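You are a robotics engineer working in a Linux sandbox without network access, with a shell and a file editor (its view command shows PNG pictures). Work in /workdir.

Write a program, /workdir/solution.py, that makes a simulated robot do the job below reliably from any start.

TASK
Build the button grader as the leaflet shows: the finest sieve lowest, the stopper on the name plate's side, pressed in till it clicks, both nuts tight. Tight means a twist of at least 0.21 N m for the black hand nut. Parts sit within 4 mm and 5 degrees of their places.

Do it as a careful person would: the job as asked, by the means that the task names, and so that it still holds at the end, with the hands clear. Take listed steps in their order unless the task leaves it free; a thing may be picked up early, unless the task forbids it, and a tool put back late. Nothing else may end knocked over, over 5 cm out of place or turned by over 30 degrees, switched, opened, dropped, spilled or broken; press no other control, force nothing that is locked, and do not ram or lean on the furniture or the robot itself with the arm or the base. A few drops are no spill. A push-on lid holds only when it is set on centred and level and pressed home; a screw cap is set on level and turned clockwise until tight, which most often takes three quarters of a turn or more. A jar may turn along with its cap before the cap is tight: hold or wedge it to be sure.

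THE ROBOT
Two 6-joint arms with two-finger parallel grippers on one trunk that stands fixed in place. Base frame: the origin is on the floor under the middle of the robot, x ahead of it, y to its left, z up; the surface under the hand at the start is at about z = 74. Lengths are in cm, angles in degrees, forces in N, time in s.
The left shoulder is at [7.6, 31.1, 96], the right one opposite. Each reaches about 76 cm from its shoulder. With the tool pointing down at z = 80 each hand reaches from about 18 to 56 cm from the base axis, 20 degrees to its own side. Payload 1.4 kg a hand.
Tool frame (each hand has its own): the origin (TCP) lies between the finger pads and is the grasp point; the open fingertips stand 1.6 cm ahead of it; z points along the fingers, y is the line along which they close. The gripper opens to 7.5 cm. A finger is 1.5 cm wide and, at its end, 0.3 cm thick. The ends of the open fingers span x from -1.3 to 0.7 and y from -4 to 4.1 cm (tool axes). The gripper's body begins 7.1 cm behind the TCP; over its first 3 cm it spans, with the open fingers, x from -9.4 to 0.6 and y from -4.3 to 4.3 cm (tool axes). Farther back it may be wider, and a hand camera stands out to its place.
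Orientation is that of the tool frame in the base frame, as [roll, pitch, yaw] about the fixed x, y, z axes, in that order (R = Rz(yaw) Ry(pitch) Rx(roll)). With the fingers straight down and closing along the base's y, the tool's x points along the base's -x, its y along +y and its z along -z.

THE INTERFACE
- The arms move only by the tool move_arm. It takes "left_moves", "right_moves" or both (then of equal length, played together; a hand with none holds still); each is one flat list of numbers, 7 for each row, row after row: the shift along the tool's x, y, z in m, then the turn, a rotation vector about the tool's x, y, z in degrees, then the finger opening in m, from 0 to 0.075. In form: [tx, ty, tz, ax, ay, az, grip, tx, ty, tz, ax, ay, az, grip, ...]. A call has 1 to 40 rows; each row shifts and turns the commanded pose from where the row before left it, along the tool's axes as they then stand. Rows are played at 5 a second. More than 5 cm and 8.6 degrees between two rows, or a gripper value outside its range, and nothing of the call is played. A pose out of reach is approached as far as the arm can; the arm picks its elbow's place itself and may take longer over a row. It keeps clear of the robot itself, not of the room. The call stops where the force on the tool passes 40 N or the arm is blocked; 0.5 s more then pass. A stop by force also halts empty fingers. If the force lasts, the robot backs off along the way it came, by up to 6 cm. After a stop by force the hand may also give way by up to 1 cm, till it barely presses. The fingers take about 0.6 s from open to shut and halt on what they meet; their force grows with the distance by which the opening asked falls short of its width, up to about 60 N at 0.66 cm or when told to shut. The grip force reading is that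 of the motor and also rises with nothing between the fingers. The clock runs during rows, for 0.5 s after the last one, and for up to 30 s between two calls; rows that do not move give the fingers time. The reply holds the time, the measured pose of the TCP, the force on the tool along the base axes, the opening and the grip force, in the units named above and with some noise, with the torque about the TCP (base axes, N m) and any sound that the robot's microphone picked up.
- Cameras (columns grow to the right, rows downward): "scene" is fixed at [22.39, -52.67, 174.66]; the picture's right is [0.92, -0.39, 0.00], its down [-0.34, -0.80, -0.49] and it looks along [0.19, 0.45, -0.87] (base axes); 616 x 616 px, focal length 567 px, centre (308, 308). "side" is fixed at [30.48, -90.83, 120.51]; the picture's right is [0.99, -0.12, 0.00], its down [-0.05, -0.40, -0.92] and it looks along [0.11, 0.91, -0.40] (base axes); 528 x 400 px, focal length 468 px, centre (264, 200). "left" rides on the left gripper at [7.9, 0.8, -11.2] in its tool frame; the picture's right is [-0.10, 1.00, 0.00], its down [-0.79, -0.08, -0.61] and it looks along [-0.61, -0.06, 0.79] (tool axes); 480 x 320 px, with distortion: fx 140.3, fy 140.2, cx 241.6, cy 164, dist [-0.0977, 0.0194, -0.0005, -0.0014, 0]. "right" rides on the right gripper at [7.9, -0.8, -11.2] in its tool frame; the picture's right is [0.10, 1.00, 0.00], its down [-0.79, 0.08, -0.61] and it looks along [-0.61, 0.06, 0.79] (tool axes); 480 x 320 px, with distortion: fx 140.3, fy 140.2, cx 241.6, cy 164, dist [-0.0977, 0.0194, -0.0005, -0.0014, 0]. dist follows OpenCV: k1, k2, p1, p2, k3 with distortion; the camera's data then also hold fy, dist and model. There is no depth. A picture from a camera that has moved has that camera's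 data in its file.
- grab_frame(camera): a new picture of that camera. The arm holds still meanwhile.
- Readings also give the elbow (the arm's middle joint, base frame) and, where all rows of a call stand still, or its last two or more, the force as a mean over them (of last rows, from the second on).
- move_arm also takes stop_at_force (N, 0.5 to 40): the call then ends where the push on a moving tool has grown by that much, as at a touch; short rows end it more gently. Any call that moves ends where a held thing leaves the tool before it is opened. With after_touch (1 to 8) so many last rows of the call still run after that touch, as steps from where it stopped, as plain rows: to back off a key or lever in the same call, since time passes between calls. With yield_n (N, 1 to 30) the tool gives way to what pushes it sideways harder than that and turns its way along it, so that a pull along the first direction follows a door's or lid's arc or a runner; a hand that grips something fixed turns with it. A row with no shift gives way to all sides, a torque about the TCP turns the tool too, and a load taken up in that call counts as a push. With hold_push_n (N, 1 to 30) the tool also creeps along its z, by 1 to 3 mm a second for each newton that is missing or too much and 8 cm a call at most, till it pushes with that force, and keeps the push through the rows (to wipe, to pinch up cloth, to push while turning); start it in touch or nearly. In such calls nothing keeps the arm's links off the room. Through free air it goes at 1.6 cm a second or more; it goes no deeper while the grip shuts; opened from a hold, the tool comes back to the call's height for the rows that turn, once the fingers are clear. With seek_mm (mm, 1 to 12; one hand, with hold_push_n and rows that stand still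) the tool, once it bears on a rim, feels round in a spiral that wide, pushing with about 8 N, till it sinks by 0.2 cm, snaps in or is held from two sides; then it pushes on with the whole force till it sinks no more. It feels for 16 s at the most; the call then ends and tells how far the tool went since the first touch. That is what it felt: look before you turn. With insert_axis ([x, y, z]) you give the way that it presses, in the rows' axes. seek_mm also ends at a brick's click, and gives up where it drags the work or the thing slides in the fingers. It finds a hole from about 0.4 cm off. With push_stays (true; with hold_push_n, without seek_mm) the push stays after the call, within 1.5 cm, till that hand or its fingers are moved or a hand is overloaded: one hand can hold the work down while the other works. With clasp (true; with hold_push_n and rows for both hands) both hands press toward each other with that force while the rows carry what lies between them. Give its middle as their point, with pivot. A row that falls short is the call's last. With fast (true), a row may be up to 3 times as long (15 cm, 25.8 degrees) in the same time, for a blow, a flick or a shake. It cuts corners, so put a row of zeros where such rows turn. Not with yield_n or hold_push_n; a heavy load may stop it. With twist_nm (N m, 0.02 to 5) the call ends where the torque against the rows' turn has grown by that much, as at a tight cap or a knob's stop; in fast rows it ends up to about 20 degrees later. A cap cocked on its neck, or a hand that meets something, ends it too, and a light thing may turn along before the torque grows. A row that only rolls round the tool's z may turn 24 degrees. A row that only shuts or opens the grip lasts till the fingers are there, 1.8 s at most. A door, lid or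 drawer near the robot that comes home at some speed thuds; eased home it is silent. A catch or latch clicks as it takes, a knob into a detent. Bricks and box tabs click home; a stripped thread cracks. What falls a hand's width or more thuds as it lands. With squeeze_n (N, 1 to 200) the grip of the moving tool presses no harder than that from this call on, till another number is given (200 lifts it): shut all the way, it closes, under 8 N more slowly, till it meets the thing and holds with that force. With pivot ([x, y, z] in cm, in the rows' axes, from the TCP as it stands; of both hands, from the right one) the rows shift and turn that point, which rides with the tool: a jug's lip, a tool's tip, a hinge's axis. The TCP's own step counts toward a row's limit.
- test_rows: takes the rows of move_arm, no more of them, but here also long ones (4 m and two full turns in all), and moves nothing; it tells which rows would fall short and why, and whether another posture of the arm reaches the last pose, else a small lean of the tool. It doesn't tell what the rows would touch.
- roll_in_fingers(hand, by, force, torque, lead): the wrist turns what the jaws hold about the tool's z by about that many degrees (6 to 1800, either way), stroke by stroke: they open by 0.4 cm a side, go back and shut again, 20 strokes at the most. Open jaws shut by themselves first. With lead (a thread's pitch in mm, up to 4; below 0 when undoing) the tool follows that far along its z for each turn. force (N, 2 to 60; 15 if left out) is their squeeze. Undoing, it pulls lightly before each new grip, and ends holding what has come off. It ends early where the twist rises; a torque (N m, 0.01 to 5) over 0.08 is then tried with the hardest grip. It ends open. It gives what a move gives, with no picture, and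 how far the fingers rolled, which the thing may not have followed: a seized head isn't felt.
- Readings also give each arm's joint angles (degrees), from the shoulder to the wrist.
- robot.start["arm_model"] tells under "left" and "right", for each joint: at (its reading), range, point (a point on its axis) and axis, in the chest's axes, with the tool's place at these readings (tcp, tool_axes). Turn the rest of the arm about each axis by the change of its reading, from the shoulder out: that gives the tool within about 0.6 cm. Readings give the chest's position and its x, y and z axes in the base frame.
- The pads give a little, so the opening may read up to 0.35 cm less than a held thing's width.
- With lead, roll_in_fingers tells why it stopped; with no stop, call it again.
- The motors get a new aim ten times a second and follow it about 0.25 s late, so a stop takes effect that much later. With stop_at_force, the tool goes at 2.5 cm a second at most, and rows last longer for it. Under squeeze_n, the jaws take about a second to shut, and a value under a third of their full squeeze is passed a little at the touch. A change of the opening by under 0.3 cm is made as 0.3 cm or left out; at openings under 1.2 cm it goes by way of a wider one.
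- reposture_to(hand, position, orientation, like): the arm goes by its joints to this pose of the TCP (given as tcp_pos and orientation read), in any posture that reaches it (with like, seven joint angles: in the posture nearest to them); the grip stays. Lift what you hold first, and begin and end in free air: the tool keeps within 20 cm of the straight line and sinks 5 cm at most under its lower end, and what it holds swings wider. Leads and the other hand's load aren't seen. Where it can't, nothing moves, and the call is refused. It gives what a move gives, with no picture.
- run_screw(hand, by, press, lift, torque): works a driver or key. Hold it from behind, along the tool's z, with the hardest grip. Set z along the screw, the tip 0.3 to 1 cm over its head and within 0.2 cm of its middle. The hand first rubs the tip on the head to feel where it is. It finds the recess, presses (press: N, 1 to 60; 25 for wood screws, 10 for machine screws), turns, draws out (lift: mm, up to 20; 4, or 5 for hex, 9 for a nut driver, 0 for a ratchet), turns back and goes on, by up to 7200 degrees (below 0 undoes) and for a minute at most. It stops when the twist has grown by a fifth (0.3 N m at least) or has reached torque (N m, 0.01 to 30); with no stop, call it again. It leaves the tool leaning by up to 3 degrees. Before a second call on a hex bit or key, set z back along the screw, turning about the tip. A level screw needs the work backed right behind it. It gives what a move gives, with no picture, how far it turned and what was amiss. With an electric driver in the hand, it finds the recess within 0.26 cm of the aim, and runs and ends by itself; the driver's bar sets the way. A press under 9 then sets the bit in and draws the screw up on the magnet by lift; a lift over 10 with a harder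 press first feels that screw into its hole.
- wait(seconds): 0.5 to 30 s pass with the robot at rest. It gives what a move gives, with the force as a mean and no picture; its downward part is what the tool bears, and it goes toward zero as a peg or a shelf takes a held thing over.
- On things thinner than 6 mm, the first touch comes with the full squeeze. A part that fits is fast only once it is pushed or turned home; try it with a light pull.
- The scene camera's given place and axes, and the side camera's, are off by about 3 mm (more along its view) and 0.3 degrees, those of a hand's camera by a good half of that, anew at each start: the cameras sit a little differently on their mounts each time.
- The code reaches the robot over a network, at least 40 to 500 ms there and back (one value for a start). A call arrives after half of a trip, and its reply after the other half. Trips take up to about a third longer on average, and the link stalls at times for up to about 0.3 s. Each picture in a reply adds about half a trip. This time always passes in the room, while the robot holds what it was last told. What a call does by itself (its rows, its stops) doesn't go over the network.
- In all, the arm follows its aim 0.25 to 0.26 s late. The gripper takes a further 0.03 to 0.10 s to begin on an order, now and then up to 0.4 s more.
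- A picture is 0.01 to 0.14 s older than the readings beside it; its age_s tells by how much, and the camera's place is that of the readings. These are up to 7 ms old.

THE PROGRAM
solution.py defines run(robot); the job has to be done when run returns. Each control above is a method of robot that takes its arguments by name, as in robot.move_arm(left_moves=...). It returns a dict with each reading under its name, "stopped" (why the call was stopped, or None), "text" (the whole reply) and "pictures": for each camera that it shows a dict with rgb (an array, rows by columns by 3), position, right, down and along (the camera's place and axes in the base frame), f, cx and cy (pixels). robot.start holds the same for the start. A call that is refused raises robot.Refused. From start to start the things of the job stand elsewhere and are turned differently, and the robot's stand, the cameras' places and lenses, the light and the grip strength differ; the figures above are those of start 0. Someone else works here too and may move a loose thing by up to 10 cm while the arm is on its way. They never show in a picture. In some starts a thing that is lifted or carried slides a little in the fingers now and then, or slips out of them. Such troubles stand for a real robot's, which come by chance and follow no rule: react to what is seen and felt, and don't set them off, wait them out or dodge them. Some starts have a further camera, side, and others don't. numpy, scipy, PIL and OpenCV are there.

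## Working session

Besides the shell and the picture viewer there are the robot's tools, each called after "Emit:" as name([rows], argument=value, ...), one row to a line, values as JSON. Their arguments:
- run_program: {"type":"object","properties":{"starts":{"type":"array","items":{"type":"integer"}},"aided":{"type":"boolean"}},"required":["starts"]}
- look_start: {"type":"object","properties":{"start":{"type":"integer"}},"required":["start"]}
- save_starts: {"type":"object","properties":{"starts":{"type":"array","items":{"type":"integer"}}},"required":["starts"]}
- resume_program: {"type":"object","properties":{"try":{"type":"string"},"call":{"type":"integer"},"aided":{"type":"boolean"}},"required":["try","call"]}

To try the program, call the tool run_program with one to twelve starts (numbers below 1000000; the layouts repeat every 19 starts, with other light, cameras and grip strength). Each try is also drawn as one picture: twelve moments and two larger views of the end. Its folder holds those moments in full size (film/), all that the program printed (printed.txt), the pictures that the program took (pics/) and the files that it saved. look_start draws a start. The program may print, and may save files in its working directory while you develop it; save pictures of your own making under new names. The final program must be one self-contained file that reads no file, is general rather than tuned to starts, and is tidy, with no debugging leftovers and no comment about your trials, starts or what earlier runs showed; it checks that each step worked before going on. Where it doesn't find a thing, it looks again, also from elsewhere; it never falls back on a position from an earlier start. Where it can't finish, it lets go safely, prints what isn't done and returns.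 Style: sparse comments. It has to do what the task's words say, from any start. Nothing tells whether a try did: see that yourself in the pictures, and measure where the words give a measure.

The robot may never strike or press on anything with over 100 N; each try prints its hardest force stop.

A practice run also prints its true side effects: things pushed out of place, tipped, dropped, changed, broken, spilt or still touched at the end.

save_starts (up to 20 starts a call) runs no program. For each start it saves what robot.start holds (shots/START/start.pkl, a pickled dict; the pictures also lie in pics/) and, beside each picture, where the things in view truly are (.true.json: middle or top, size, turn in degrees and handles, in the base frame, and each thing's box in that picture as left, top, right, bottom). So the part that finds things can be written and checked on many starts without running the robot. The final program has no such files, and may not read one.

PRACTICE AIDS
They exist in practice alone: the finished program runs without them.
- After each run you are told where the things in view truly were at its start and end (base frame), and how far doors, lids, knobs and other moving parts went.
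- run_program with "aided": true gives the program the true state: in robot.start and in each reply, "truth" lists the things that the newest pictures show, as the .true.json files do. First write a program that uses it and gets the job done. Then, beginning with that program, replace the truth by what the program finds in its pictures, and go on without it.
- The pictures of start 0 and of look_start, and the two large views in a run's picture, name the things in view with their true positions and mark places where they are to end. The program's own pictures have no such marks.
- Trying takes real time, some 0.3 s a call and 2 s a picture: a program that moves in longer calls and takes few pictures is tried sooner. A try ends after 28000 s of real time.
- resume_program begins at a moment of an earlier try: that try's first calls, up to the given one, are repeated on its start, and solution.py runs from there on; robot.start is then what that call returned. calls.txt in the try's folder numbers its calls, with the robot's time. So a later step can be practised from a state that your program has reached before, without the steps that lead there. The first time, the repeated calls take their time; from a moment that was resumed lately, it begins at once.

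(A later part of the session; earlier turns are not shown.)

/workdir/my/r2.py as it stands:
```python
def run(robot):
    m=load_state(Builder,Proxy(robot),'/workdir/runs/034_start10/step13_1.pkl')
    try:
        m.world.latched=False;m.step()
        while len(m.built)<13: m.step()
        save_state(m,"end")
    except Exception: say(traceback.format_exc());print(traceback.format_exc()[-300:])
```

```bash
cd /workdir && ls && wc -l src/*.py && cat mk.sh && cat my/r1.py && cat my/res.sh
```

```text
__pycache__
mk.sh
my
pics
runs
shots
solution.py
src
start0
   106 src/a_head.py
    55 src/b_kin.py
   166 src/c_model.py
   247 src/d_vision.py
   100 src/e_find.py
   169 src/f_arm.py
   189 src/g_world.py
   199 src/h_plan.py
   103 src/i_moves.py
   355 src/j_parts.py
   175 src/k_base.py
   281 src/l_job.py
  2145 total
#!/bin/sh
cat src/*.py my/dev.py my/dev2.py "$@" > solution.py
def run(robot):
    m=Builder(Proxy(robot))
    try:
        m.build();say('DONE');print('DONE')
    except Exception as why: say(traceback.format_exc());print(traceback.format_exc()[-150:]);m.give_up(why)
#!/bin/sh
# res.sh run state nbuilt : builds a resume program and prints the call number
D=$(ls -d /workdir/runs/$1* | head -1)
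cat > /workdir/my/r2.py <<EOT
def run(robot):
    m=load_state(Builder,Proxy(robot),'$D/$2.pkl')
    try:
        ${4:-pass}
        while len(m.built)<$3: m.step()
        save_state(m,"end")
    except Exception: say(traceback.format_exc());print(traceback.format_exc()[-300:])
EOT
cd /workdir && ./mk.sh my/r2.py; basename $D; grep "STATE $2\$" $D/log.txt
```

```bash
cd /workdir && cat src/l_job.py
```

```text
# ---------------------------------------------------------------- the job

THREAD = 0.125
TIGHT = 0.43
IN_LID = inv(dict(SEATS)["lid"]) @ dict(SEATS)["stopper"]


class Builder(Hauler):
    def __init__(self, robot):
        super().__init__(robot)
        self.finished, self.begun, self.setbacks = False, None, 0

    def tie(self, stopper):
        """A stopper that has clicked goes with the lid."""
        lid = self.stack[-1]
        self.world.hang(stopper, lid, lid.W @ IN_LID, spread(stopper, 0.03, 0, 0))

    def press(self, arm, T):
        """Pushes down on the stopper ever harder, till it clicks."""
        q = arm.angles(T)
        for push in range(3, 37, 3):
            self.play(arm, [q] * 2, False, -push * UP)
            if self.world.latched:
                break
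        self.play(arm, [q] * (push // 3 + 2), False)

    def press_held(self, arm, seat):
        stopper = arm.held
        self.play(arm, [arm.angles(self.goal("stopper", seat) @ inv(stopper.T))] * 3, False, -3 * UP)
        self.check_hold(arm, share=0.3)
        self.press(arm, self.goal("stopper", seat) @ inv(stopper.T))
        if self.world.latched:
            arm.held = None
            self.tie(stopper)
            self.measure_stack(arm, 0.1)
            self.centre(arm, stopper, seat)

    def press_with_tips(self, stopper, seat):
        tips = raised(np.array([grasp.T for grasp in grasps("stopper")]), 1.15)
        T = self.goal("stopper", seat) @ tips
        costs = {arm: Planner(self.world, arm, self.others(stopper), False, PRESS).pose_costs(0.5, raised(T, 0.3), raised(T, 2.5))
                 for arm in self.arms.values()}
        arm = min(costs, key=lambda arm: costs[arm].min())
        k = costs[arm].argmin()
        if np.isinf(costs[arm][k]):
            raise Trouble("no hand reaches the stopper")
        arm.failed.append(coordinates(T[k]))
        self.rest(self.world.other(arm))
        self.travel(arm, raised(T[k], 2.5), 0.5)
        self.sight(arm, stopper, spread(stopper, 0.05, 0.5, 0))
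        T = self.goal("stopper", seat) @ tips[k]
        self.reach(arm, raised(T, 0.6))
        self.press(arm, T)
        self.withdraw(arm)
        return arm

    def turn(self, arm, nut, grasp, start, end, step=7, sink=0.0, free=False, **options):
        angles = np.linspace(start, end, int(abs(end - start) / step) + 2)[1:]
        return self.play(arm, [arm.angles(raised(nut.W, -sink) @ flat(0, 0, 0, a) @ grasp) for a in angles], free, **options)

    def start_nut(self, arm, seat):
        """Turns the nut that the hand holds on its rod as far as the wrist goes."""
        nut, G = arm.held, self.goal("nut", seat)
        held = inv(nut.T)
        T = G @ flat(0, 0, gap_under(nut, G), yaw_of(inv(G) @ nut.W))
        for sweep in range(0, 120, 10):
            if slack(arm.angles(T @ flat(0, 0, 0, -sweep - 10) @ held)) < 3:
                break
        self.turn(arm, Body(T), held, 0, -sweep, 5, 0.25)

    def wind(self, arm, nut, grasp, at, end):
        """Turns on in small steps while the nut resists; returns the angle reached and whether the nut is tight."""
        twists = [0.3, 0.3]
        while at > end - 4 and max(twists[-3:]) > 0.2:
            self.turn(arm, nut, grasp, at, at - 3, 1.5)
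            at -= 3
            twists.append(arm.torque[2])
            if np.mean(twists[-2:]) > TIGHT and len(twists) > 3:
                return at, True
        return at, False

    def run_down(self, nut, seat):
        """Screws a nut down stroke by stroke and tightens it."""
        G = self.goal("nut", seat)
        self.world.hang(nut, self.base, G @ flat(0, 0, gap_under(nut, G)), spread(nut, 0.03, 0.3, 0, 0.06))
        strokes = self.options("nut", nut.W, self.others(nut), 0.3, True)
        if not strokes:
            raise Trouble("no hand can turn the nut")
        (arm, _), (_, grasp, sweep) = min(strokes.items(), key=lambda item: item[1][0])
        self.rest(self.world.other(arm))
        self.travel(arm, raised(nut.W @ grasp.T, 2), 4.4)
        for stroke in range(int(3600 / sweep)):
            if stroke % 4 == 0:
                self.belief.loosen(self.base, spread(self.base, 0.03, 0, 0.15, 0))
                if not seen(self.sight(arm, nut, spread(nut, 0, 0, 0, 0.04))):
                    self.lose(nut, "is not on its rod")
            self.reach(arm, nut.W @ grasp.T, 0.22)
            arm.grip = 0
            stopped = self.turn(arm, nut, grasp.T, 0, -sweep, sink=0.1, twist_nm=0.25)
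            at, tight = float(np.clip(wrap(yaw_of(inv(nut.W) @ arm.hand.W @ inv(grasp.T))), -sweep, 0)), False
            if stopped or arm.torque[2] > 0.25:
                at, tight = self.wind(arm, nut, grasp.T, at, -sweep)
                self.turn(arm, nut, grasp.T, at, at + 2)
            nut.T = raised(nut.T, THREAD * at / 360)
            if tight:
                self.grip(arm, 4.4)
                self.withdraw(arm, 2)
                return arm
            arm.grip = 4.4
            self.turn(arm, nut, grasp.T, at, 0, free=True)
        raise Trouble("the nut did not come tight")

    def put_in(self, kind, seat):
        plan = self.plan_fetch(kind, seat)
        if kind in TRAYS and on_table(plan[1].W) and (plan[0] > 12 or self.setbacks > 2):
            self.draw_near()
            plan = self.plan_fetch(kind, seat)
        arm = self.fetch(kind, seat, plan)
        thing = arm.held
        (self.nest if kind in NESTING else self.enter)(arm, seat)
        self.begun = thing
        if kind == "nut":
            self.start_nut(arm, seat)
        elif kind == "stopper":
            self.press_held(arm, seat)
        elif kind in ("bar", "buffer"):
            self.play(arm, arm.route([coordinates(raised(self.goal(kind, seat), -0.1) @ inv(thing.T))], 0.3), False, -2 * UP)
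            self.play(arm, [arm.linkage.q], False)
            self.check_hold(arm, share=0.5)
        self.let_go(arm, self.base)
        self.withdraw(arm)
        return arm

    def install(self, kind, seat):
        """Puts the next part in, or goes on with one that is already there, and checks it."""
        arm = self.arms["left"] if self.begun else self.put_in(kind, seat)
        thing = self.begun
        if kind == "nut":
            arm = self.run_down(thing, seat)
        elif kind == "stopper" and not self.world.latched:
            arm = self.press_with_tips(thing, seat)
        sits = self.sits(arm, thing, seat)
        if not (self.world.latched if kind == "stopper" else sits):
            if kind != "nut":
                self.begun = None
                self.world.hang(thing, None, thing.W, spread(thing, 0.1, 1, 1))
            raise Trouble(f"the {kind} does not sit in its place")
        self.begun = None
        self.built.append(thing)

    def true_up(self):
        """Looks whether the stack has crept, and works it back into line by the stopper."""
        stopper, seat = self.world.all("stopper")[0], dict(SEATS)["stopper"]
        if not self.world.latched:
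            self.press_with_tips(stopper, seat)
        self.tie(stopper)
        places = self.seat_options("stopper", stopper.W, self.others(stopper))
        _, arm, _, grasp = best_move(places, places)
        if not arm:
            raise Trouble("no hand reaches the stopper")
        self.rest(self.world.other(arm))
        self.travel(arm, raised(stopper.W @ grasp.T, 1.8), grasp.opening)
        for allowed in (0.26, 0.29, 0.32, 0.37):
            self.measure_stack(arm, 0.15)
            if not self.world.latched:
                raise Trouble("the stopper has come loose")
            if norm(self.worst_offset(stopper, seat)) < allowed:
                return
            self.reach(arm, stopper.W @ grasp.T, 0.12)
            self.grip(arm, 0, 15)
            if abs(arm.width - grasp.width) > 0.4:
                raise Trouble("the stopper was not gripped")
            self.measure_stack(arm, 0.1)
            self.centre(arm, stopper, seat, 0.2)
            self.let_go(arm, None)
            self.withdraw(arm, 1.8)
        raise Trouble("the stack stands out of line")

    def find(self, kind):
        """Looks for all missing things, and for one of this kind from ever more places."""
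        world = self.world

        def found():
            return any(thing not in self.built for thing in world.all(kind))

        if len(world.things) < sum(KIT.values()):
            world.look("scene", *HANDS)
            world.search(KIT, 8, 1.4)
        lookouts = [(arm, mirrored(arm, place)) for place in SURVEY for arm in self.arms.values()]
        lookouts.sort(key=lambda entry: norm(entry[1][:2] + (8, 0) - world.lost.get(kind, flat(40, 0, 0))[:2, 3]))
        for k, (arm, place) in enumerate(lookouts):
            if found():
                return
            with contextlib.suppress(NoWay):
                self.rest(world.other(arm))
                self.travel(arm, tool_poses(place))
                world.look(arm.name, *["scene"] * (k % 3 == 2))
                world.search([kind], 12, max(1.3 - 0.1 * k, 1))
        if not found():
            raise Trouble(f"cannot find the {kind}")

    def put_back(self, arm):
        thing = arm.held
        self.withdraw(arm, 4 if arm.place[2] > TABLE + 8 else 1)
        spots = self.spots(thing, self.others(thing), 60)
        T = np.reshape(spots, (-1, 4, 4)) @ inv(thing.T)
        costs = Planner(self.world, arm).pose_costs(arm.width + 1.7, T, over(T, 3))
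        self.set_down(arm, spots[costs.argmin()] if np.isfinite(costs).any() else self.came_from)

    def recover(self):
        """Empties the hands and draws them back; what slipped out of them is looked for anew."""
        for arm in self.arms.values():
            if arm.held and arm.width < 0.4:
                self.forget(arm.held)
                arm.held = None
            if arm.held in self.built + [self.begun] and arm.held:
                self.let_go(arm, self.base)
            elif arm.held:
                self.put_back(arm)
            elif arm.grip == 0:
                self.grip(arm, min(arm.width + 2, 7.5))
        for arm in self.arms.values():
            if norm(arm.place - mirrored(arm, REST)) > 6:
                self.withdraw(arm, 3 if self.setbacks < 3 else 1)
                self.world.look(arm.name)
                self.rest(arm)

    def step(self):
        if len(self.built) == len(SEATS):
            self.true_up()
            self.finished = True
            return
        kind, seat = SEATS[len(self.built)]
        if not self.world.all("base"):
            self.find("base")
        self.base = self.world.all("base")[0]
        self.find(kind)
        if self.begun not in self.world.things:
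            self.begun = None
        for thing in self.loose:
            if thing.kind == kind and not self.begun and self.seated(thing, raised(seat, 0.3 * (kind == "nut"))):
                self.begun = thing
                self.world.hang(thing, self.base, thing.W, spread(thing, 0.2, 1, 1.5))
        if kind == "lid" and not self.begun:
            self.draw_near()
        self.install(kind, seat)

    def build(self):
        self.survey()
        while not self.finished:
            try:
                if self.setbacks:
                    self.recover()
                self.step()
                self.setbacks = 0
            except Trouble as trouble:
                print("Setback:", trouble)
                self.setbacks += 1
                if self.setbacks > 5:
                    raise
        for arm in self.arms.values():
            self.rest(arm)

    def give_up(self, why):
        print("Stopped:", why)
        left = [kind for kind, _ in SEATS[len(self.built):]]
        print("Not done:", "fitting " + ", ".join(left) if left else "the last check of the stack")
        for _ in range(3):
            with contextlib.suppress(Trouble, self.robot.Refused):
                return self.recover()


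def run(robot):
    builder = Builder(robot)
    try:
        builder.build()
        print("The button grader is built.")
    except Exception as why:
        builder.give_up(why)
```

```bash
cd /workdir && cat src/a_head.py src/b_kin.py src/c_model.py
```

```text
"""Builds the button grader: pan, five sieves, lid, stopper, cross bar, buffers and nuts."""
import collections
import contextlib
import copy
import functools
import itertools
import re

import cv2
import numpy as np
from scipy import fft
from scipy.sparse.csgraph import dijkstra
from scipy.spatial import ConvexHull
from scipy.spatial.transform import Rotation

TABLE = 74.0
UP = np.array([0.0, 0.0, 1.0])
HANDS = ("left", "right")


class Trouble(Exception):
    """A step did not work out."""


class NoWay(Trouble):
    """No clear path was found."""


# ---------------------------------------------------------------- poses (cm, degrees)

def rot(vector):
    return cv2.Rodrigues(np.radians(np.asarray(vector, float)))[0]


def rotvec(R):
    return Rotation.from_matrix(R).as_rotvec(degrees=True)


def pose(p=(0, 0, 0), R=None):
    T = np.eye(4)
    T[:3, 3] = p
    if R is not None:
        T[:3, :3] = R
    return T


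def flat(x, y, z, yaw=0.0):
    return pose((x, y, z), rot((0, 0, yaw)))


def inv(T):
    return pose(-T[:3, :3].T @ T[:3, 3], T[:3, :3].T)


def apply(T, P):
    return np.asarray(P, float) @ T[:3, :3].T + T[:3, 3]


def twist(x):
    return pose(x[:3], rot(x[3:]))


def untwist(T):
    return np.r_[T[:3, 3], rotvec(T[:3, :3])]


def shifted(T, d):
    return pose(d) @ T


def raised(T, height):
    return shifted(T, (0, 0, height))


def yaw_of(T):
    return np.degrees(np.arctan2(T[1, 0], T[0, 0]))


def lean_of(T):
    return np.degrees(np.arccos(np.clip(T[2, 2], -1, 1)))


def wrap(angle, period=360.0):
    return (angle + period / 2) % period - period / 2


def norm(v):
    return np.linalg.norm(v, axis=-1)


def unit(v):
    return v / np.maximum(norm(v), 1e-9)[..., None]


def tool_poses(c):
    """From x, y, z, heading, tilt and side lean: fingers down, the camera behind them, tips swung forward by tilt."""
    c = np.asarray(c, float)
    T = np.zeros(c.shape[:-1] + (4, 4)) + np.eye(4)
    R = Rotation.from_euler("ZYX", (c[..., 3:] * (1, -1, 1)).reshape(-1, 3), degrees=True).as_matrix()
    T[..., :3, :3], T[..., :3, 3] = R.reshape(c.shape[:-1] + (3, 3)) * (-1, 1, -1), c[..., :3]
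    return T


def coordinates(T):
    angles = Rotation.from_matrix(T[..., :3, :3].reshape(-1, 3, 3) * (-1, 1, -1)).as_euler("ZYX", degrees=True)
    return np.concatenate([T[..., :3, 3], angles.reshape(T.shape[:-2] + (3,)) * (1, -1, 1)], -1)


# ---------------------------------------------------------------- arm geometry

LINKS = ((0, 0, 0), (2, 0, 0), (0, 0, 26.4), (24.5, 0, 6), (7.4, 0, 0), (0, 0, 0))
AXES = (2, 1, 1, 1, 2, 0)
FLANGE = pose((16.63, 0, -4.4), np.array([[0, 0, 1.0], [0, 1, 0], [-1, 0, 0]]))
LOWEST = np.array([-100, -60, 30, -86, -80, -116.0])
HIGHEST = np.array([100, 105, 165, 86, 80, 116.0])
MASSES = ((1, (0, 0, 13), 1.2), (2, (12, 0, 5), 1.0), (3, (4, 0, 2), 0.45), (4, (2, 0, 0), 0.4), (5, (8, 0, -0.5), 0.7))


def link_frames(q):
    """Frames of the six links and the tool, from the shoulder, for any array of joint angles."""
    a = np.radians(q - np.array([0, 0, 90, 0, 0, 0]))
    T, frames = np.eye(4), []
    for j, (offset, axis) in enumerate(zip(LINKS, AXES)):
        M = np.zeros(a.shape[:-1] + (4, 4)) + pose(offset)
        u, v = (axis + 1) % 3, (axis + 2) % 3
        M[..., u, u] = M[..., v, v] = np.cos(a[..., j])
        M[..., v, u] = np.sin(a[..., j])
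        M[..., u, v] = -M[..., v, u]
        T = T @ M
        frames.append(T)
    return frames + [T @ FLANGE]


def joint_angles(T):
    """Inverse of link_frames; a pose out of reach gives a straight elbow."""
    F = T @ inv(FLANGE)
    w = F[..., :3, 3]
    turn = np.arctan2(w[..., 1], w[..., 0])
    c, s = np.cos(turn)[..., None], np.sin(turn)[..., None]
    out, across, up = c * F[..., 0, :3] + s * F[..., 1, :3], c * F[..., 1, :3] - s * F[..., 0, :3], F[..., 2, :3]
    pitch = np.arctan2(-up[..., 0], out[..., 0])
    r = norm(w[..., :2]) - 2 - 7.4 * np.cos(pitch)
    h = w[..., 2] + 7.4 * np.sin(pitch)
    upper, fore = 26.4, np.hypot(24.5, 6)
    bend = np.arccos(np.clip((r * r + h * h - upper ** 2 - fore ** 2) / (2 * upper * fore), -1, 1))
    shoulder = np.arctan2(r, h) - np.arctan2(fore * np.sin(bend), upper + fore * np.cos(bend))
    elbow = bend + np.arctan2(6, 24.5)
    return np.degrees(np.stack([turn, shoulder, elbow, pitch + np.pi / 2 - shoulder - elbow,
                                np.arcsin(np.clip(across[..., 0], -1, 1)),
                                np.arctan2(-across[..., 2], across[..., 1])], -1))


def gravity_torques(q):
    frames = link_frames(q)
    torque = np.zeros(q.shape)
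    for link, centre, mass in MASSES:
        P = frames[link][..., :3, :] @ np.r_[centre, 1]
        for j in range(1, min(link, 4) + 1):
            lever, axis = P - frames[j][..., :3, 3], frames[j][..., :3, AXES[j]]
            torque[..., j] += 0.0981 * mass * (lever[..., 0] * axis[..., 1] - lever[..., 1] * axis[..., 0])
    return torque


# ---------------------------------------------------------------- shapes of the things

# Lightness, redness and blueness against the table's: of a top face, then of a side face.
PAINTS = dict(
    table=(0, 0, 0, 0, 0, 0), white=(0.18, -0.08, 0.25, -0.26, -0.05, 0.17),
    red=(-0.52, 0.72, -0.32, -1.05, 0.9, -0.5), yellow=(-0.13, 0.09, -0.85, -0.92, 0.17, -1.4),
    green=(-0.51, -0.55, 0.09, -1.05, -0.66, 0.03), blue=(-0.46, -0.36, 1.05, -1.06, -0.47, 1.25),
    black=(-0.85, -0.06, 0.24, -1.4, -0.04, 0.17), mesh=(-0.3, -0.07, 0.23, -0.6, -0.04, 0.1),
    floor=(-0.4, -0.1, 0.29, -0.6, -0.05, 0.15), walnut=(-0.7, 0.25, -0.24, -1.12, 0.26, -0.38),
    pine=(-0.17, 0.12, -0.29, -0.5, 0.13, -0.33), handle=(-0.63, 0.3, -0.4, -1.2, 0.34, -0.6),
    frame=(-0.25, -0.06, 0.27, -0.7, 0.03, 0.1), rod=(-0.3, -0.05, 0.17, -0.48, 0.04, -0.02),
    bar=(0.1, -0.1, 0.32, -0.29, -0.02, 0.08), hole=(-0.7, -0.03, 0.1, -0.7, -0.03, 0.1),
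    rubber=(-0.25, -0.09, 0.29, -0.68, -0.03, 0.1), orange=(-0.39, 0.64, -0.7, -0.97, 0.7, -0.95),
    brass=(-0.3, 0.08, -0.55, -0.7, 0.15, -0.8), plate=(-0.3, 0.02, -0.03, -0.3, 0.02, -0.03),
    nut=(-0.85, -0.04, 0.13, -1.3, -0.02, 0.08), robot=(-1.0, -0.05, 0.2, -1.2, -0.05, 0.2))
PAINT = {name: k for k, name in enumerate(PAINTS)}
TOP_TONE, SIDE_TONE = np.split(np.array(list(PAINTS.values())), 2, 1)
SHINY = np.isin(list(PAINTS), ("mesh", "frame", "rod", "bar", "hole", "brass", "plate"))
TONE_SPREAD = np.c_[0.27 + 0.15 * SHINY, (0.05, 0.07) + 0.25 * np.abs(TOP_TONE[:, 1:]) + (0.03, 0.1) * np.abs(TOP_TONE[:, :1])]
TONE_SPREAD[PAINT["nut"]] = (0.42, 0.1, 0.25)

TRAYS = ("white", "red", "yellow", "green", "blue", "black")
NESTING = TRAYS + ("lid",)
KIT = dict(dict.fromkeys(TRAYS[1:] + ("base", "white", "lid", "bar", "stopper"), 1), nut=2, buffer=2)
ROD_X, ROD_SHOULDER, ROD_TOP = 9.2, 21.5, 24.7
PITCH, DECK, HOLE_Y = 2.5, 3.2, -3.0


def box(x, y, heights, paint, at=(0, 0)):
    return np.array([[-x, -y], [x, -y], [x, y], [-x, y]], float) + at, heights, paint


def disc(r, heights, paint, at=(0, 0)):
    a = np.arange(24) * np.pi / 12
    return np.c_[np.cos(a), np.sin(a)] * r * 1.005 + at, heights, paint


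def walls(heights, paint):
    return [box(5.69, 0.4, heights, paint, (0, s * 5.29)) for s in (1, -1)] + \
           [box(0.4, 5.69, heights, paint, (s * 5.29, 0)) for s in (1, -1)]


class Shape:
    """Convex solids for casting rays, and points along their edges."""

    def __init__(self, prisms=(), hulls=()):
        self.solids, corners, edges = [], [], []
        for outline, (low, high), paint in prisms:
            following = np.roll(outline, -1, 0)
            along = unit(following - outline)
            normal = np.c_[along[:, 1], -along[:, 0], 0 * along[:, 0]]
            offsets = np.r_[(normal[:, :2] * outline).sum(1), high, -low]
            self.solids.append((np.vstack([normal, UP, -UP]), offsets, PAINT[paint]))
            for j, (a, b) in enumerate(zip(outline, following)):
                corners += [(*a, low), (*a, high)]
                edges.append((np.r_[a, high], np.r_[b, high], normal[j], UP))
                if high - low > 0.05:
                    edges.append((np.r_[a, low], np.r_[b, low], normal[j], -UP))
                    edges.append((np.r_[a, low], np.r_[a, high], normal[j], normal[j - 1]))
        for points in hulls:
            planes = np.unique(ConvexHull(points).equations.round(4), axis=0)
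            self.solids.append((planes[:, :3], -planes[:, 3], PAINT["robot"]))
            corners += list(points)
        rows = []
        for a, b, one, other in edges:
            count = int(np.ceil(norm(b - a) / 0.3))
            rows += [np.r_[a + (b - a) * (j + 0.5) / count, (b - a) / count, one, other] for j in range(count)]
        self.points, self.steps, self.face_a, self.face_b = np.split(np.reshape(rows, (-1, 12)), 4, 1)
        self.rank = np.arange(len(rows)) * 0.618034 % 1
        self.low, self.high = np.min(corners, 0), np.max(corners, 0)
        self.middle = (self.low + self.high) / 2
        self.radius = norm(corners - self.middle).max()


def make_shapes():
    rods = [disc(r, heights, paint, (s * ROD_X, 0)) for s in (1, -1) for r, heights, paint in (
        (1.03, (DECK, 3.67), "frame"), (0.68, (DECK, ROD_SHOULDER), "rod"), (0.38, (ROD_SHOULDER, ROD_TOP), "rod"))]
    parts = {kind: walls((0.5, 3.0), kind) + [box(4.89, 4.89, (0, 0.85), "floor" if kind == "white" else "mesh")]
             for kind in TRAYS}
    parts.update(
        base=[box(11.47, 6.97, (0.35, DECK), "walnut"), box(5.55, 0.01, (0.76, 2.77), "plate", (0, -6.98))]
        + walls((DECK, 3.8), "frame") + rods,
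        lid=[box(5.7, 5.7, (0.5, 1.35), "pine"), box(2.95, 1.04, (1.35, 3.0), "handle"),
             disc(1.2, (1.35, 1.36), "hole", (0, HOLE_Y))],
        bar=[box(10.79, 1.09, (0, 1.2), "bar")] + [disc(0.45, (1.2, 1.21), "hole", (s * ROD_X, 0)) for s in (1, -1)],
        buffer=[disc(1.08, (0, 1.0), "rubber"), disc(0.45, (1.0, 1.01), "hole")],
        nut=[disc(1.46, (0.6, 1.6), "nut"), disc(0.78, (1.6, 1.61), "brass"), disc(0.38, (1.6, 1.62), "nut")],
        stopper=[disc(1.48, (0.8, 2.02), "orange"), disc(1.07, (0, 0.8), "orange")])
    return {kind: Shape(prisms) for kind, prisms in parts.items()}


SHAPES = make_shapes()

# Upright blocks that stand for the things as obstacles: x, half length, half width, rounding, bottom, top.
BLOCKS = dict({kind: [(0, 5.7, 5.7, 0, 0, 3.0)] for kind in TRAYS},
              base=[(0, 11.5, 7, 0, 0, 3.8)] + [(s * ROD_X, 0, 0, r, 0, top) for s in (1, -1)
                                                for r, top in ((0.7, ROD_SHOULDER), (0.4, ROD_TOP))],
              lid=[(0, 5.7, 5.7, 0, 0, 1.4), (0, 3, 1.05, 0, 0, 3.1)], bar=[(0, 10.8, 1.1, 0, 0, 1.2)],
              handle=[(0, 3, 1.05, 0, 0, 3.1)],
              buffer=[(0, 0, 0, 1.1, 0, 1.0)], nut=[(0, 0, 0, 1.5, 0, 1.6)], stopper=[(0, 0, 0, 1.5, 0, 2.2)])


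@functools.lru_cache(None)
def gripper_shape(width):
    finger = ((0.8, -0.1, 1.7), (-1.4, -0.1, 1.7), (0.8, 0.4, 1.7), (-1.4, 0.4, 1.7), (0.9, -0.1, -7), (0.9, 2.4, -7),
              (0.9, 2.2, -5.2), (-9.4, -0.1, -5), (-9.4, 1.5, -5), (-9.4, -0.1, -7), (-9.4, 2, -7))
    return Shape(hulls=[[(x, s * (width / 2 + y), z) for x, y, z in finger] for s in (1, -1)] + [
        list(itertools.product((0.9, -9.4), (-4.6, 4.6), (-6.2, -10))),
        list(itertools.product((-1.2, -7.6), (-3.2, 3.2), (-10, -25)))])


class Body:
    """A frame that hangs on another one, or on the room."""
    size = 6

    def __init__(self, T=None, parent=None, kind=None, shape=None):
        self.T = np.eye(4) if T is None else T
        self.parent, self.kind, self.shape = parent, kind, SHAPES.get(kind, shape)

    @property
    def W(self):
        return self.T if self.parent is None else self.parent.W @ self.T

    def chain(self):
        return [self] + (self.parent.chain() if self.parent else [])

    def motion(self):
        """Velocity at the room's origin and spin (radians) for a unit of each unknown."""
        W = self.W
        axes, spins = W[:3, :3].T, np.radians(W[:3, :3].T)
        return np.block([[axes, 0 * axes], [np.cross(W[:3, 3], spins), spins]]).T

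    def nudge(self, x):
        self.T = self.T @ twist(x)


class Linkage(Body):
    """The joints of an arm: they stand off their readings and sag under weight."""
    size = 12

    def __init__(self, shoulder):
        super().__init__(parent=shoulder)
        self.error, self.q = np.r_[np.zeros(6), 0, 0.045, 0.048, 0.2, 0.93, 0], None

    def true_angles(self, q):
        return q + self.error[:6] + self.error[6:] * gravity_torques(q)

    def read_angles(self, true):
        return true - self.error[:6] - self.error[6:] * gravity_torques(true - self.error[:6])

    def set(self, q):
        self.q = q
        self.frames = link_frames(self.true_angles(q))
        self.T = self.frames[-1]

    def motion(self):
        frames = self.parent.W @ np.array(self.frames[:6])
        spins = np.radians(frames[np.arange(6), :3, AXES])
        joints = np.c_[np.cross(frames[:, :3, 3], spins), spins].T
        return np.c_[joints, joints * gravity_torques(self.q)]

    def nudge(self, x):
        self.error = self.error + x
        self.set(self.q)
```

```bash
cd /workdir && cat src/f_arm.py src/g_world.py
```

```text
# ---------------------------------------------------------------- an arm with soft, sticking joints

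STICKING = np.array([0.42, 0.65, 0.5, 0.38, 0.35, 0.36])
JITTER = np.array([0.1, 0.18, 0.24, 0.2, 0.14, 0.12])
JOINT_SETS = np.array(list(itertools.product((0, 1), repeat=6)))
STIFFNESS = np.radians([80, 80, 80, 10, 10, 10])
BACKLASH = 0.18
WEIGHTS = dict(dict.fromkeys(TRAYS, 1.2), lid=1.0, bar=1.2)
WOBBLE = np.array([0.08] * 3 + [0.15] * 3)
STRIDE = np.array([2.6, 2.6, 2.2, 6.5, 5.0, 5.0])
ARM_BALLS = [(1, (0, 0, 20), 4.5), (2, (0, 0, 0), 5.0), (2, (3, 0, 3), 4.7)] + [(2, (x, 0, 6), 4.2) for x in range(6, 23, 3)] \
    + [(2, (24.5, 0, 6), 4.8), (3, (3.7, 0, 0), 4.2), (3, (4, 0, 3.5), 4.2), (3, (7.4, 0, 3.5), 4.2), (3, (7.2, 0, 7.3), 3.6),
       (4, (0, 0, 0), 4.2)]


@functools.lru_cache(None)
def tool_balls(width):
    """Balls (x, y, z, radius) that fill the gripper and its camera."""
    balls = [(-4.4, 0, z, 3.4) for z in (-12, -15)] + [(0.5, 0, -12.5, 1.6), (3, 0, -13, 1.5), (5.5, 0, -13, 1.5)]
    balls += [(8.5, y, -12, 1.7) for y in (-0.8, 0.8)]
    balls += [(x, y, -8.5, 1.5) for x in (-8.1, -5.6, -3.2, -0.7) for y in (-2.9, -1, 1, 2.9)]
    for z, r in ((1.35, 0.25), (0.3, 0.35), (-1, 0.5), (-2.4, 0.7), (-4, 0.95), (-5.8, 1.15)):
        far = max(-1.3 - 1.2 * (1.6 - z), -9.4) + r
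        balls += [(x, s * (width / 2 + r), z, r) for x in np.linspace(far, 0.7 - r, 2 + int(-far / 2)) for s in (1, -1)]
    return np.array(balls)


def read_pose(reply, name):
    return pose(reply[name + "_tcp_pos"], Rotation.from_euler("xyz", reply[name + "_orientation"], degrees=True).as_matrix())


class Arm:
    def __init__(self, name, belief, start):
        self.name, self.belief, self.side = name, belief, 1 if name == "left" else -1
        self.origin = pose(np.round(start["chest position"]) + (6, 30 * self.side, 0))
        self.shoulder = Body(self.origin @ twist(np.array([0, 0, 0, 0, -0.8, 0])))
        self.linkage = Linkage(self.shoulder)
        self.hand = Body(parent=self.linkage)
        self.command = read_pose(start, name)
        self.camera = Body(inv(self.command) @ camera_pose(start["pictures"][name]), self.hand)
        belief.reset(self.shoulder, (1.2, 0.4, 0.3, 0.3, 0.6, 0.3))
        belief.reset(self.linkage, (0.4, 0.5, 0.7, 3, 2, 3, 0, 0.03, 0.03, 0.2, 0.4, 0))
        belief.reset(self.hand, WOBBLE)
        belief.reset(self.camera, [0.17] * 3 + [0.2] * 3)
        self.linkage.set(joint_angles(inv(self.origin) @ self.command))
        self.pushing, self.grip, self.last_grip, self.held, self.failed = np.zeros(6), 7.5, 7.5, None, []
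        self.forget()
        self.read(start)

    def read(self, reply, route=()):
        """Takes in a reply; the first joint's link trails its motor by a backlash."""
        before = self.linkage.q
        q = joint_angles(inv(self.origin) @ read_pose(reply, self.name))
        turn = before[0]
        if len(route):
            turn = route[-1][0]
        q[0] = np.clip(turn, q[0] - BACKLASH, q[0] + BACKLASH)
        keep = np.exp(-norm(q - before) / 25 - 0.1 * (len(route) > 0))
        self.hand.T = twist(keep * untwist(self.hand.T))
        self.belief.loosen(self.hand, WOBBLE * np.sqrt(1 - keep ** 2), keep)
        self.linkage.set(q)
        self.width, self.torque = reply[self.name + "_gripper_width"], np.array(reply[self.name + "_torque"])
        self.hand.shape = gripper_shape(round(self.width, 1))

    @property
    def place(self):
        return coordinates(self.hand.W)

    @property
    def lag(self):
        """How far the joints stand behind their command."""
        return joint_angles(inv(self.origin) @ self.command) - self.linkage.q

    def rough_angles(self, T):
        return joint_angles(inv(self.shoulder.W) @ T @ inv(self.hand.T))

    def angles(self, T):
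        """The joint readings at which the tool is truly at T."""
        return self.linkage.read_angles(self.rough_angles(T))

    def jacobian(self, point):
        """Shift of a point that rides on the tool, and turn, for a degree of each joint."""
        motion = self.linkage.motion()[:, :6]
        return np.vstack([motion[:3] + np.cross(motion[3:].T, point).T, np.degrees(motion[3:])])

    def lead_for(self, q, force):
        """By how much the command must lead each joint for the tool to bear its load and push with this force."""
        frames = link_frames(q)
        axes = np.stack([frame[..., :3, axis] for frame, axis in zip(frames, AXES)], -2)
        points = np.stack([frame[..., :3, 3] for frame in frames[:6]], -2)
        moments = np.cross(frames[6][..., None, :3, 3] - points, force)
        if self.held:
            moments += np.cross((frames[6] @ self.held.T)[..., None, :3, 3] - points, WEIGHTS.get(self.held.kind, 0.15) * UP)
        return (axes * moments).sum(-1) / 100 / STIFFNESS

    def give(self, q, push):
        """How far the command must lie beyond the tool for a push downward."""
        return norm((link_frames(q + self.lead_for(q, -push * UP))[-1] - link_frames(q)[-1])[..., :3, 3])

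    def trim(self, T, weights):
        """Joint angles that come near T by moving only the joints that gain more than they jitter, and the error now."""
        J = self.jacobian((self.held or self.hand).W[:3, 3]) * np.array(weights)[:, None]
        error = J @ (self.angles(T) - self.linkage.q)
        some = J * JOINT_SETS[:, None]
        steps = np.linalg.solve(some.transpose(0, 2, 1) @ some + 5e-4 * np.eye(6), (error @ some)[..., None])[..., 0]
        cost = norm(steps @ J.T - error) ** 2 + 5e-4 * norm(steps) ** 2 + JOINT_SETS @ (norm(J.T) * JITTER) ** 2
        return self.linkage.q + steps[cost.argmin()], norm(error)

    def frames(self, q):
        return [self.shoulder.W @ frame for frame in link_frames(self.linkage.true_angles(q))]

    def balls(self, q, width, load=None):
        frames, tool = self.frames(q), tool_balls(round(width, 1))
        if load is not None:
            tool = np.vstack([tool, np.c_[load, np.zeros(len(load))]])
        links = np.stack([frames[k][..., :3, :] @ np.r_[centre, 1] for k, centre, _ in ARM_BALLS], -2)
        hand = np.einsum("...ij,nj->...ni", frames[-1][..., :3, :3], tool[:, :3]) + frames[-1][..., None, :3, 3]
        return np.concatenate([links, hand], -2), np.r_[[ball[2] for ball in ARM_BALLS], tool[:, 3]]

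    def route(self, places, pace=1.0):
        """Joint angles, row by row, along straight legs through the places."""
        here, route = self.place, []
        for there in places:
            count = int(1.3 * norm((there - here) / STRIDE) / pace) + 1
            s = np.arange(1, count + 1) / count
            s -= 0.1 * np.sin(2 * np.pi * s) * (count > 3)
            route += list(self.angles(tool_poses(here + s[:, None] * (there - here))))
            here = there
        return route

    def rows(self, route, force):
        """Rows (in cm) whose command leads each joint by as much as it sticks; a joint that is to stay is not led."""
        rows = [[0] * 6 + [self.grip]] * 2 * (self.grip != self.last_grip)
        last, command, self.pushing, self.last_grip = self.linkage.q, self.command, np.zeros(6), self.grip
        for q in route:
            self.pushing = np.clip(self.pushing + (q - last) / 0.12, -1, 1)
            self.force += unit(force - self.force) * min(norm(force - self.force), 3.0)
            aim = q + self.lead[:, 0] + self.pushing * self.lead[:, 1] + self.lead_for(q, self.force)
            target, last = self.origin @ link_frames(np.clip(aim, LOWEST - 1.5, HIGHEST + 1.5))[-1], q
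            step = untwist(inv(command) @ target)
            for left in range(int(max(norm(step[:3]) / 4.5, norm(step[3:]) / 8)) + 1, 0, -1):
                step = untwist(inv(command) @ target) / left
                rows.append([*step, self.grip])
                command = command @ twist(step)
        return rows + [[0] * 6 + [self.grip]]

    def forget(self):
        """The lead that each joint needs has a steady part and one against the way it moves."""
        self.lead, self.lead_cov, self.force = np.c_[np.zeros(6), STICKING], np.zeros((6, 2, 2)), np.zeros(3)
        self.unsettle(3, 0.7)

    def unsettle(self, steady, sticking=0.0):
        self.lead_cov += np.diag([steady, sticking]) ** 2 * JITTER[:, None, None] ** 2

    def learn(self, before):
        """After a move through free air: a Kalman step on the leads."""
        moved = self.linkage.q - before
        self.unsettle(min(0.3 + 0.05 * norm(moved), 2.5), min(0.08 + 0.01 * norm(moved), 0.5))
        way = np.where(np.abs(self.pushing) > 0.95, self.pushing * (moved * self.pushing > -0.05),
                       np.sign(moved) * (np.abs(moved) > 0.25) * (norm(moved) < 3))
        shown = np.c_[np.abs(way), way]
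        link = np.einsum("jab,jb->ja", self.lead_cov, shown)
        gain = link / ((link * shown).sum(1) + JITTER ** 2)[:, None]
        surprise = self.lag - self.lead_for(self.linkage.q, self.force) - (self.lead * shown).sum(1)
        self.lead += gain * np.clip(surprise, -1.5, 1.5)[:, None]
        self.lead_cov -= gain[:, :, None] * link[:, None]
        self.lead = np.c_[np.clip(self.lead[:, 0], -2.5, 2.5), np.clip(self.lead[:, 1], 0.5 * STICKING, 1.7 * STICKING)]


# ---------------------------------------------------------------- the room as the robot knows it

FLAT = np.array([1, 1, 0.02, 0.1, 0.1, 3])
FREE = np.array([1, 1, 1, 4, 4, 4])
WIDE, NARROW = (20, 12, 7, 4, 2.5), (8, 4, 2.5)
MISTAKES = dict(bar=(pose((2.5, 0, 0)), pose((-2.5, 0, 0))), lid=(flat(0, 0, 0, 90), flat(0, 0, 0, -90)))
Fit = collections.namedtuple("Fit", "score merit thing")
MAP_X, MAP_Y = np.arange(0.0, 100), np.arange(-70.0, 90)
# The shelf that carries the arms.
SHELF_EDGE, SHELF_TOP = 16.0, 85.6
SHELF = Body(shape=Shape(hulls=[list(itertools.product((0, SHELF_EDGE), (-43, 43), (79.6, SHELF_TOP)))]))


class World:
    def __init__(self, robot):
        self.robot, self.belief, self.things, self.views = robot, Belief(), [], []
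        self.arms = {name: Arm(name, self.belief, robot.start) for name in HANDS}
        self.cameras = {name: arm.camera for name, arm in self.arms.items()}
        for name, picture in robot.start["pictures"].items():
            if name not in self.cameras:
                self.cameras[name] = Body(camera_pose(picture))
                self.belief.reset(self.cameras[name], (0.4, 0.4, 0.7, 0.35, 0.35, 0.35))
        self.table = self.tall = self.support = None
        self.lost, self.latched = {}, False

    @property
    def scene(self):
        return self.things + [arm.hand for arm in self.arms.values()] + [SHELF]

    @property
    def standing(self):
        return [thing for thing in self.things if thing.chain()[-1].kind]

    def all(self, kind):
        return [thing for thing in self.things if thing.kind == kind]

    def other(self, arm):
        return self.arms["left" if arm.name == "right" else "right"]

    def hang(self, thing, parent, W, sigma):
        thing.parent, thing.T = parent, W if parent is None else inv(parent.W) @ W
        self.belief.reset(thing, sigma)

    def listen(self, reply):
        """Notes the sounds of the stopper going in and coming loose."""
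        for sound in re.findall(r"\b(snap|click|pop)", reply["text"].partition("heard")[2]):
            self.latched = sound != "pop"
        return reply

    def look(self, *names):
        """Takes pictures and fits all known things to them; returns the views and each thing's support."""
        views = [View(self.listen(self.robot.grab_frame(camera=name))["pictures"][name], self.cameras[name]) for name in names]
        self.support = {}
        if self.things:
            doubt = max(self.belief.doubt(view.camera, self.things[0])[3:].max() for view in views)
            self.support = self.belief.fit(views, self.things, self.scene, WIDE if doubt > 1.2 else NARROW)
        for name, view in zip(names, views):
            view.measure_light(self.scene)
            self.views.append((name, view, view.camera.W, {arm: (arm.linkage.q, arm.hand.shape) for arm in self.arms.values()}))
        del self.views[:-20]
        return views, self.support

    def recall(self, count):
        """The last views with the grippers as they then stood; those of the survey are placed anew."""
        recalled = []
        for name, view, W, postures in self.views[-count:]:
            hands = {arm.name: Body(arm.frames(q)[-1], shape=shape) for arm, (q, shape) in postures.items()}
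            if self.table is None:
                W = hands[name].W @ self.cameras[name].T if name in hands else self.cameras[name].W
            view = copy.copy(view)
            view.camera, view.robot = Body(W), [*hands.values(), SHELF]
            recalled.append(view)
        return recalled

    def judge(self, kind, W, views, still, free=False):
        """The best fit that begins at W or at a place easily mistaken for it."""
        fits = [fit_alone(Body(W, kind=kind), views, still, free)]
        if fits[0].score > 0.5:
            fits += [fit_alone(Body(fits[0].thing.W @ T, kind=kind), views, still, free) for T in MISTAKES.get(kind, ())]
        return max(fits, key=lambda fit: fit.merit + 0.1 * (fit is fits[0]))

    def has_rival(self, thing):
        """Whether the last view shows the thing better at another place."""
        views, still = self.recall(1), [other for other in self.standing if other is not thing]
        own = self.judge(thing.kind, thing.W, views, still)
        off = inv(own.thing.W) @ thing.W
        if norm(off[:3, 3]) > 0.8 or thing.kind == "lid" and abs(yaw_of(off)) > 45:
            return True
        rivals = [self.judge(thing.kind, W, views, still) for _, W in candidates(views, thing.kind, still, 2)
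                  if norm((W - thing.W)[:3, 3]) < 14]
        return any(rival.score > max(own.score + 0.1, 1) and norm((rival.thing.W - own.thing.W)[:3, 3]) > 0.6 for rival in rivals)

    def turn_round(self, thing, views):
        """Settles which way round the name plate or the lid's hole is."""
        turned = Body(thing.W @ flat(0, 0, 0, 180), kind=thing.kind)
        still = [other for other in self.standing if other is not thing]
        if sum(view.prefers(still + [turned], still + [thing], thing)[0] for view in views) > 0:
            self.hang(thing, None, turned.W, 0.2 * freedom(thing))

    def flat_fits(self, kind, views):
        fits, still = [], self.standing
        for first, W in candidates(views, kind, still, 3):
            if all(norm((W - fit.thing.W)[:3, 3]) > 2 or fit.score < 1 for fit in fits):
                fits.append(self.judge(kind, W, sharpest(views, W, first), still))
                if len(fits) == 10 or sum(fit.score > 1.5 for fit in fits) == KIT[kind] - len(self.all(kind)):
                    break
        return fits

    def free_fit(self, kind, views, lost, more):
        """The best fit for a thing that was lost, and may have come to rest there or on other things near by."""
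        still, places, random = self.standing, [lost] + more, np.random.default_rng(len(views))
        if SHAPES[kind].radius > 3:
            places += tumbled(sharpest(views, flat(*lost[:2, 3], TABLE)), kind, still, self.table, lost[:3, 3])
        fits = [self.judge(kind, W, sharpest(views, W), still, True) for W in places]
        for k in range(24 * (SHAPES[kind].radius > 3)):
            W = sorted(fits, key=lambda fit: -fit.merit)[k % 3].thing.W @ twist(random.normal(0, FREE * (1.3, 1.3, 1, 2, 2, 1)))
            fits.append(fit_alone(Body(W, kind=kind), sharpest(views, W), still, True))
        W = max(fits, key=lambda fit: fit.merit).thing.W
        return self.judge(kind, flat(*W[:2, 3], TABLE, yaw_of(W)) if on_table(W) else W, sharpest(views, W), still, not on_table(W))

    def search(self, kinds, count, least=1.0):
        """Looks in the last views for the missing things of these kinds."""
        views = self.recall(count)
        for kind in (kind for kind in kinds if len(self.all(kind)) < KIT[kind]):
            fits = sorted(self.flat_fits(kind, views), key=lambda fit: -fit.merit)
            if kind in self.lost and not (fits and fits[0].score > 1.5):
                large = SHAPES[kind].radius > 3
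                free = self.free_fit(kind, views, self.lost[kind], [fit.thing.W for fit in fits[:2] if large])
                fits = [free] if large else fits + [free]
            for score, _, thing in fits:
                twins = self.all(kind)
                if score > least and len(twins) < KIT[kind] and all(norm((thing.W - twin.W)[:3, 3]) > 2 for twin in twins):
                    self.things.append(thing)
                    self.belief.reset(thing, 0.7 * freedom(thing))
                    if kind in ("base", "lid"):
                        self.turn_round(thing, views)

    def map_table(self):
        """Where the bare table is, and how far each spot is from tall things behind the work."""
        P = grid(MAP_X, MAP_Y, TABLE)
        yes, no = np.zeros((2,) + P.shape[:2])
        for view in self.recall(len(self.views)):
            tone, shown = view.sample(P)
            weight = shown * view.bare_table(P, self.things) / norm(P - view.camera.W[:3, 3]) ** 2
            like = likeness(tone * (0.7, 1, 1), PAINT["table"]) > 0.25
            yes, no = yes + weight * like, no + weight * ~like
        table = yes > 0.6 * no
        for thing in self.things:
            table |= (np.abs(apply(inv(thing.W), P)[..., :2]) < thing.shape.high[:2] + 0.5).all(-1)
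        foreign = cv2.morphologyEx(np.uint8(~table), cv2.MORPH_OPEN, np.ones((6, 6)))
        self.table = cv2.distanceTransform(1 - foreign, cv2.DIST_L2, 5) - 1
        self.tall = cv2.distanceTransform(1 - foreign * (P[..., 0] > 50), cv2.DIST_L2, 5) - 0.5


def on_table(W):
    return W[2, 3] < TABLE + 0.6 and lean_of(W) < 3


def freedom(thing):
    return (FLAT if on_table(thing.W) else FREE) * (1, 1, 1, 1, 1, 1.5 * (thing.shape.radius > 3))


def fit_alone(thing, views, still, free):
    """Fits a proposed thing, flat or free to lean; its score is over 1 where edges and colours both agree."""
    own, scene, edges = Belief(), still + [thing], np.zeros(2)
    own.reset(thing, 2 * (FREE if free else FLAT) * (1, 1, 1, 1, 1, 1.5 * (thing.shape.radius > 3)))
    for k, some in enumerate([views] if free else [[view] for view in views]):
        own.loosen(thing, 0.15 * FLAT)
        edges += own.fit(some, [thing], scene, (4, 2.5) if k else (10, 6, 4, 2.5))[thing]
    colours = sum(view.prefers(scene, still, thing) for view in views)
    scores = edges[1] / (edges[0] + 8) / 0.45, colours[0] / (colours[1] + 10) / 0.2
    return Fit(min(scores), 2 * scores[0] + min(scores[1], 2), thing)


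def sharpest(views, W, first=None):
    return sorted(views, key=lambda view: blur(view, W) * (view is not first))[:4]


def blur(view, W):
    """Centimetres to a pixel at a place; huge where the view does not hold it."""
    Q = apply(inv(view.camera.W), W[:3, 3])
    return norm(Q) / view.focal[0] if Q[2] > 2 and view.inside(view.lens(Q)) else 1e3


def lookup(chart, P):
    i, j = (np.clip(np.round(P[..., k] - axis[0]).astype(int), 0, len(axis) - 1) for k, axis in enumerate((MAP_X, MAP_Y)))
    return chart[i, j]
```

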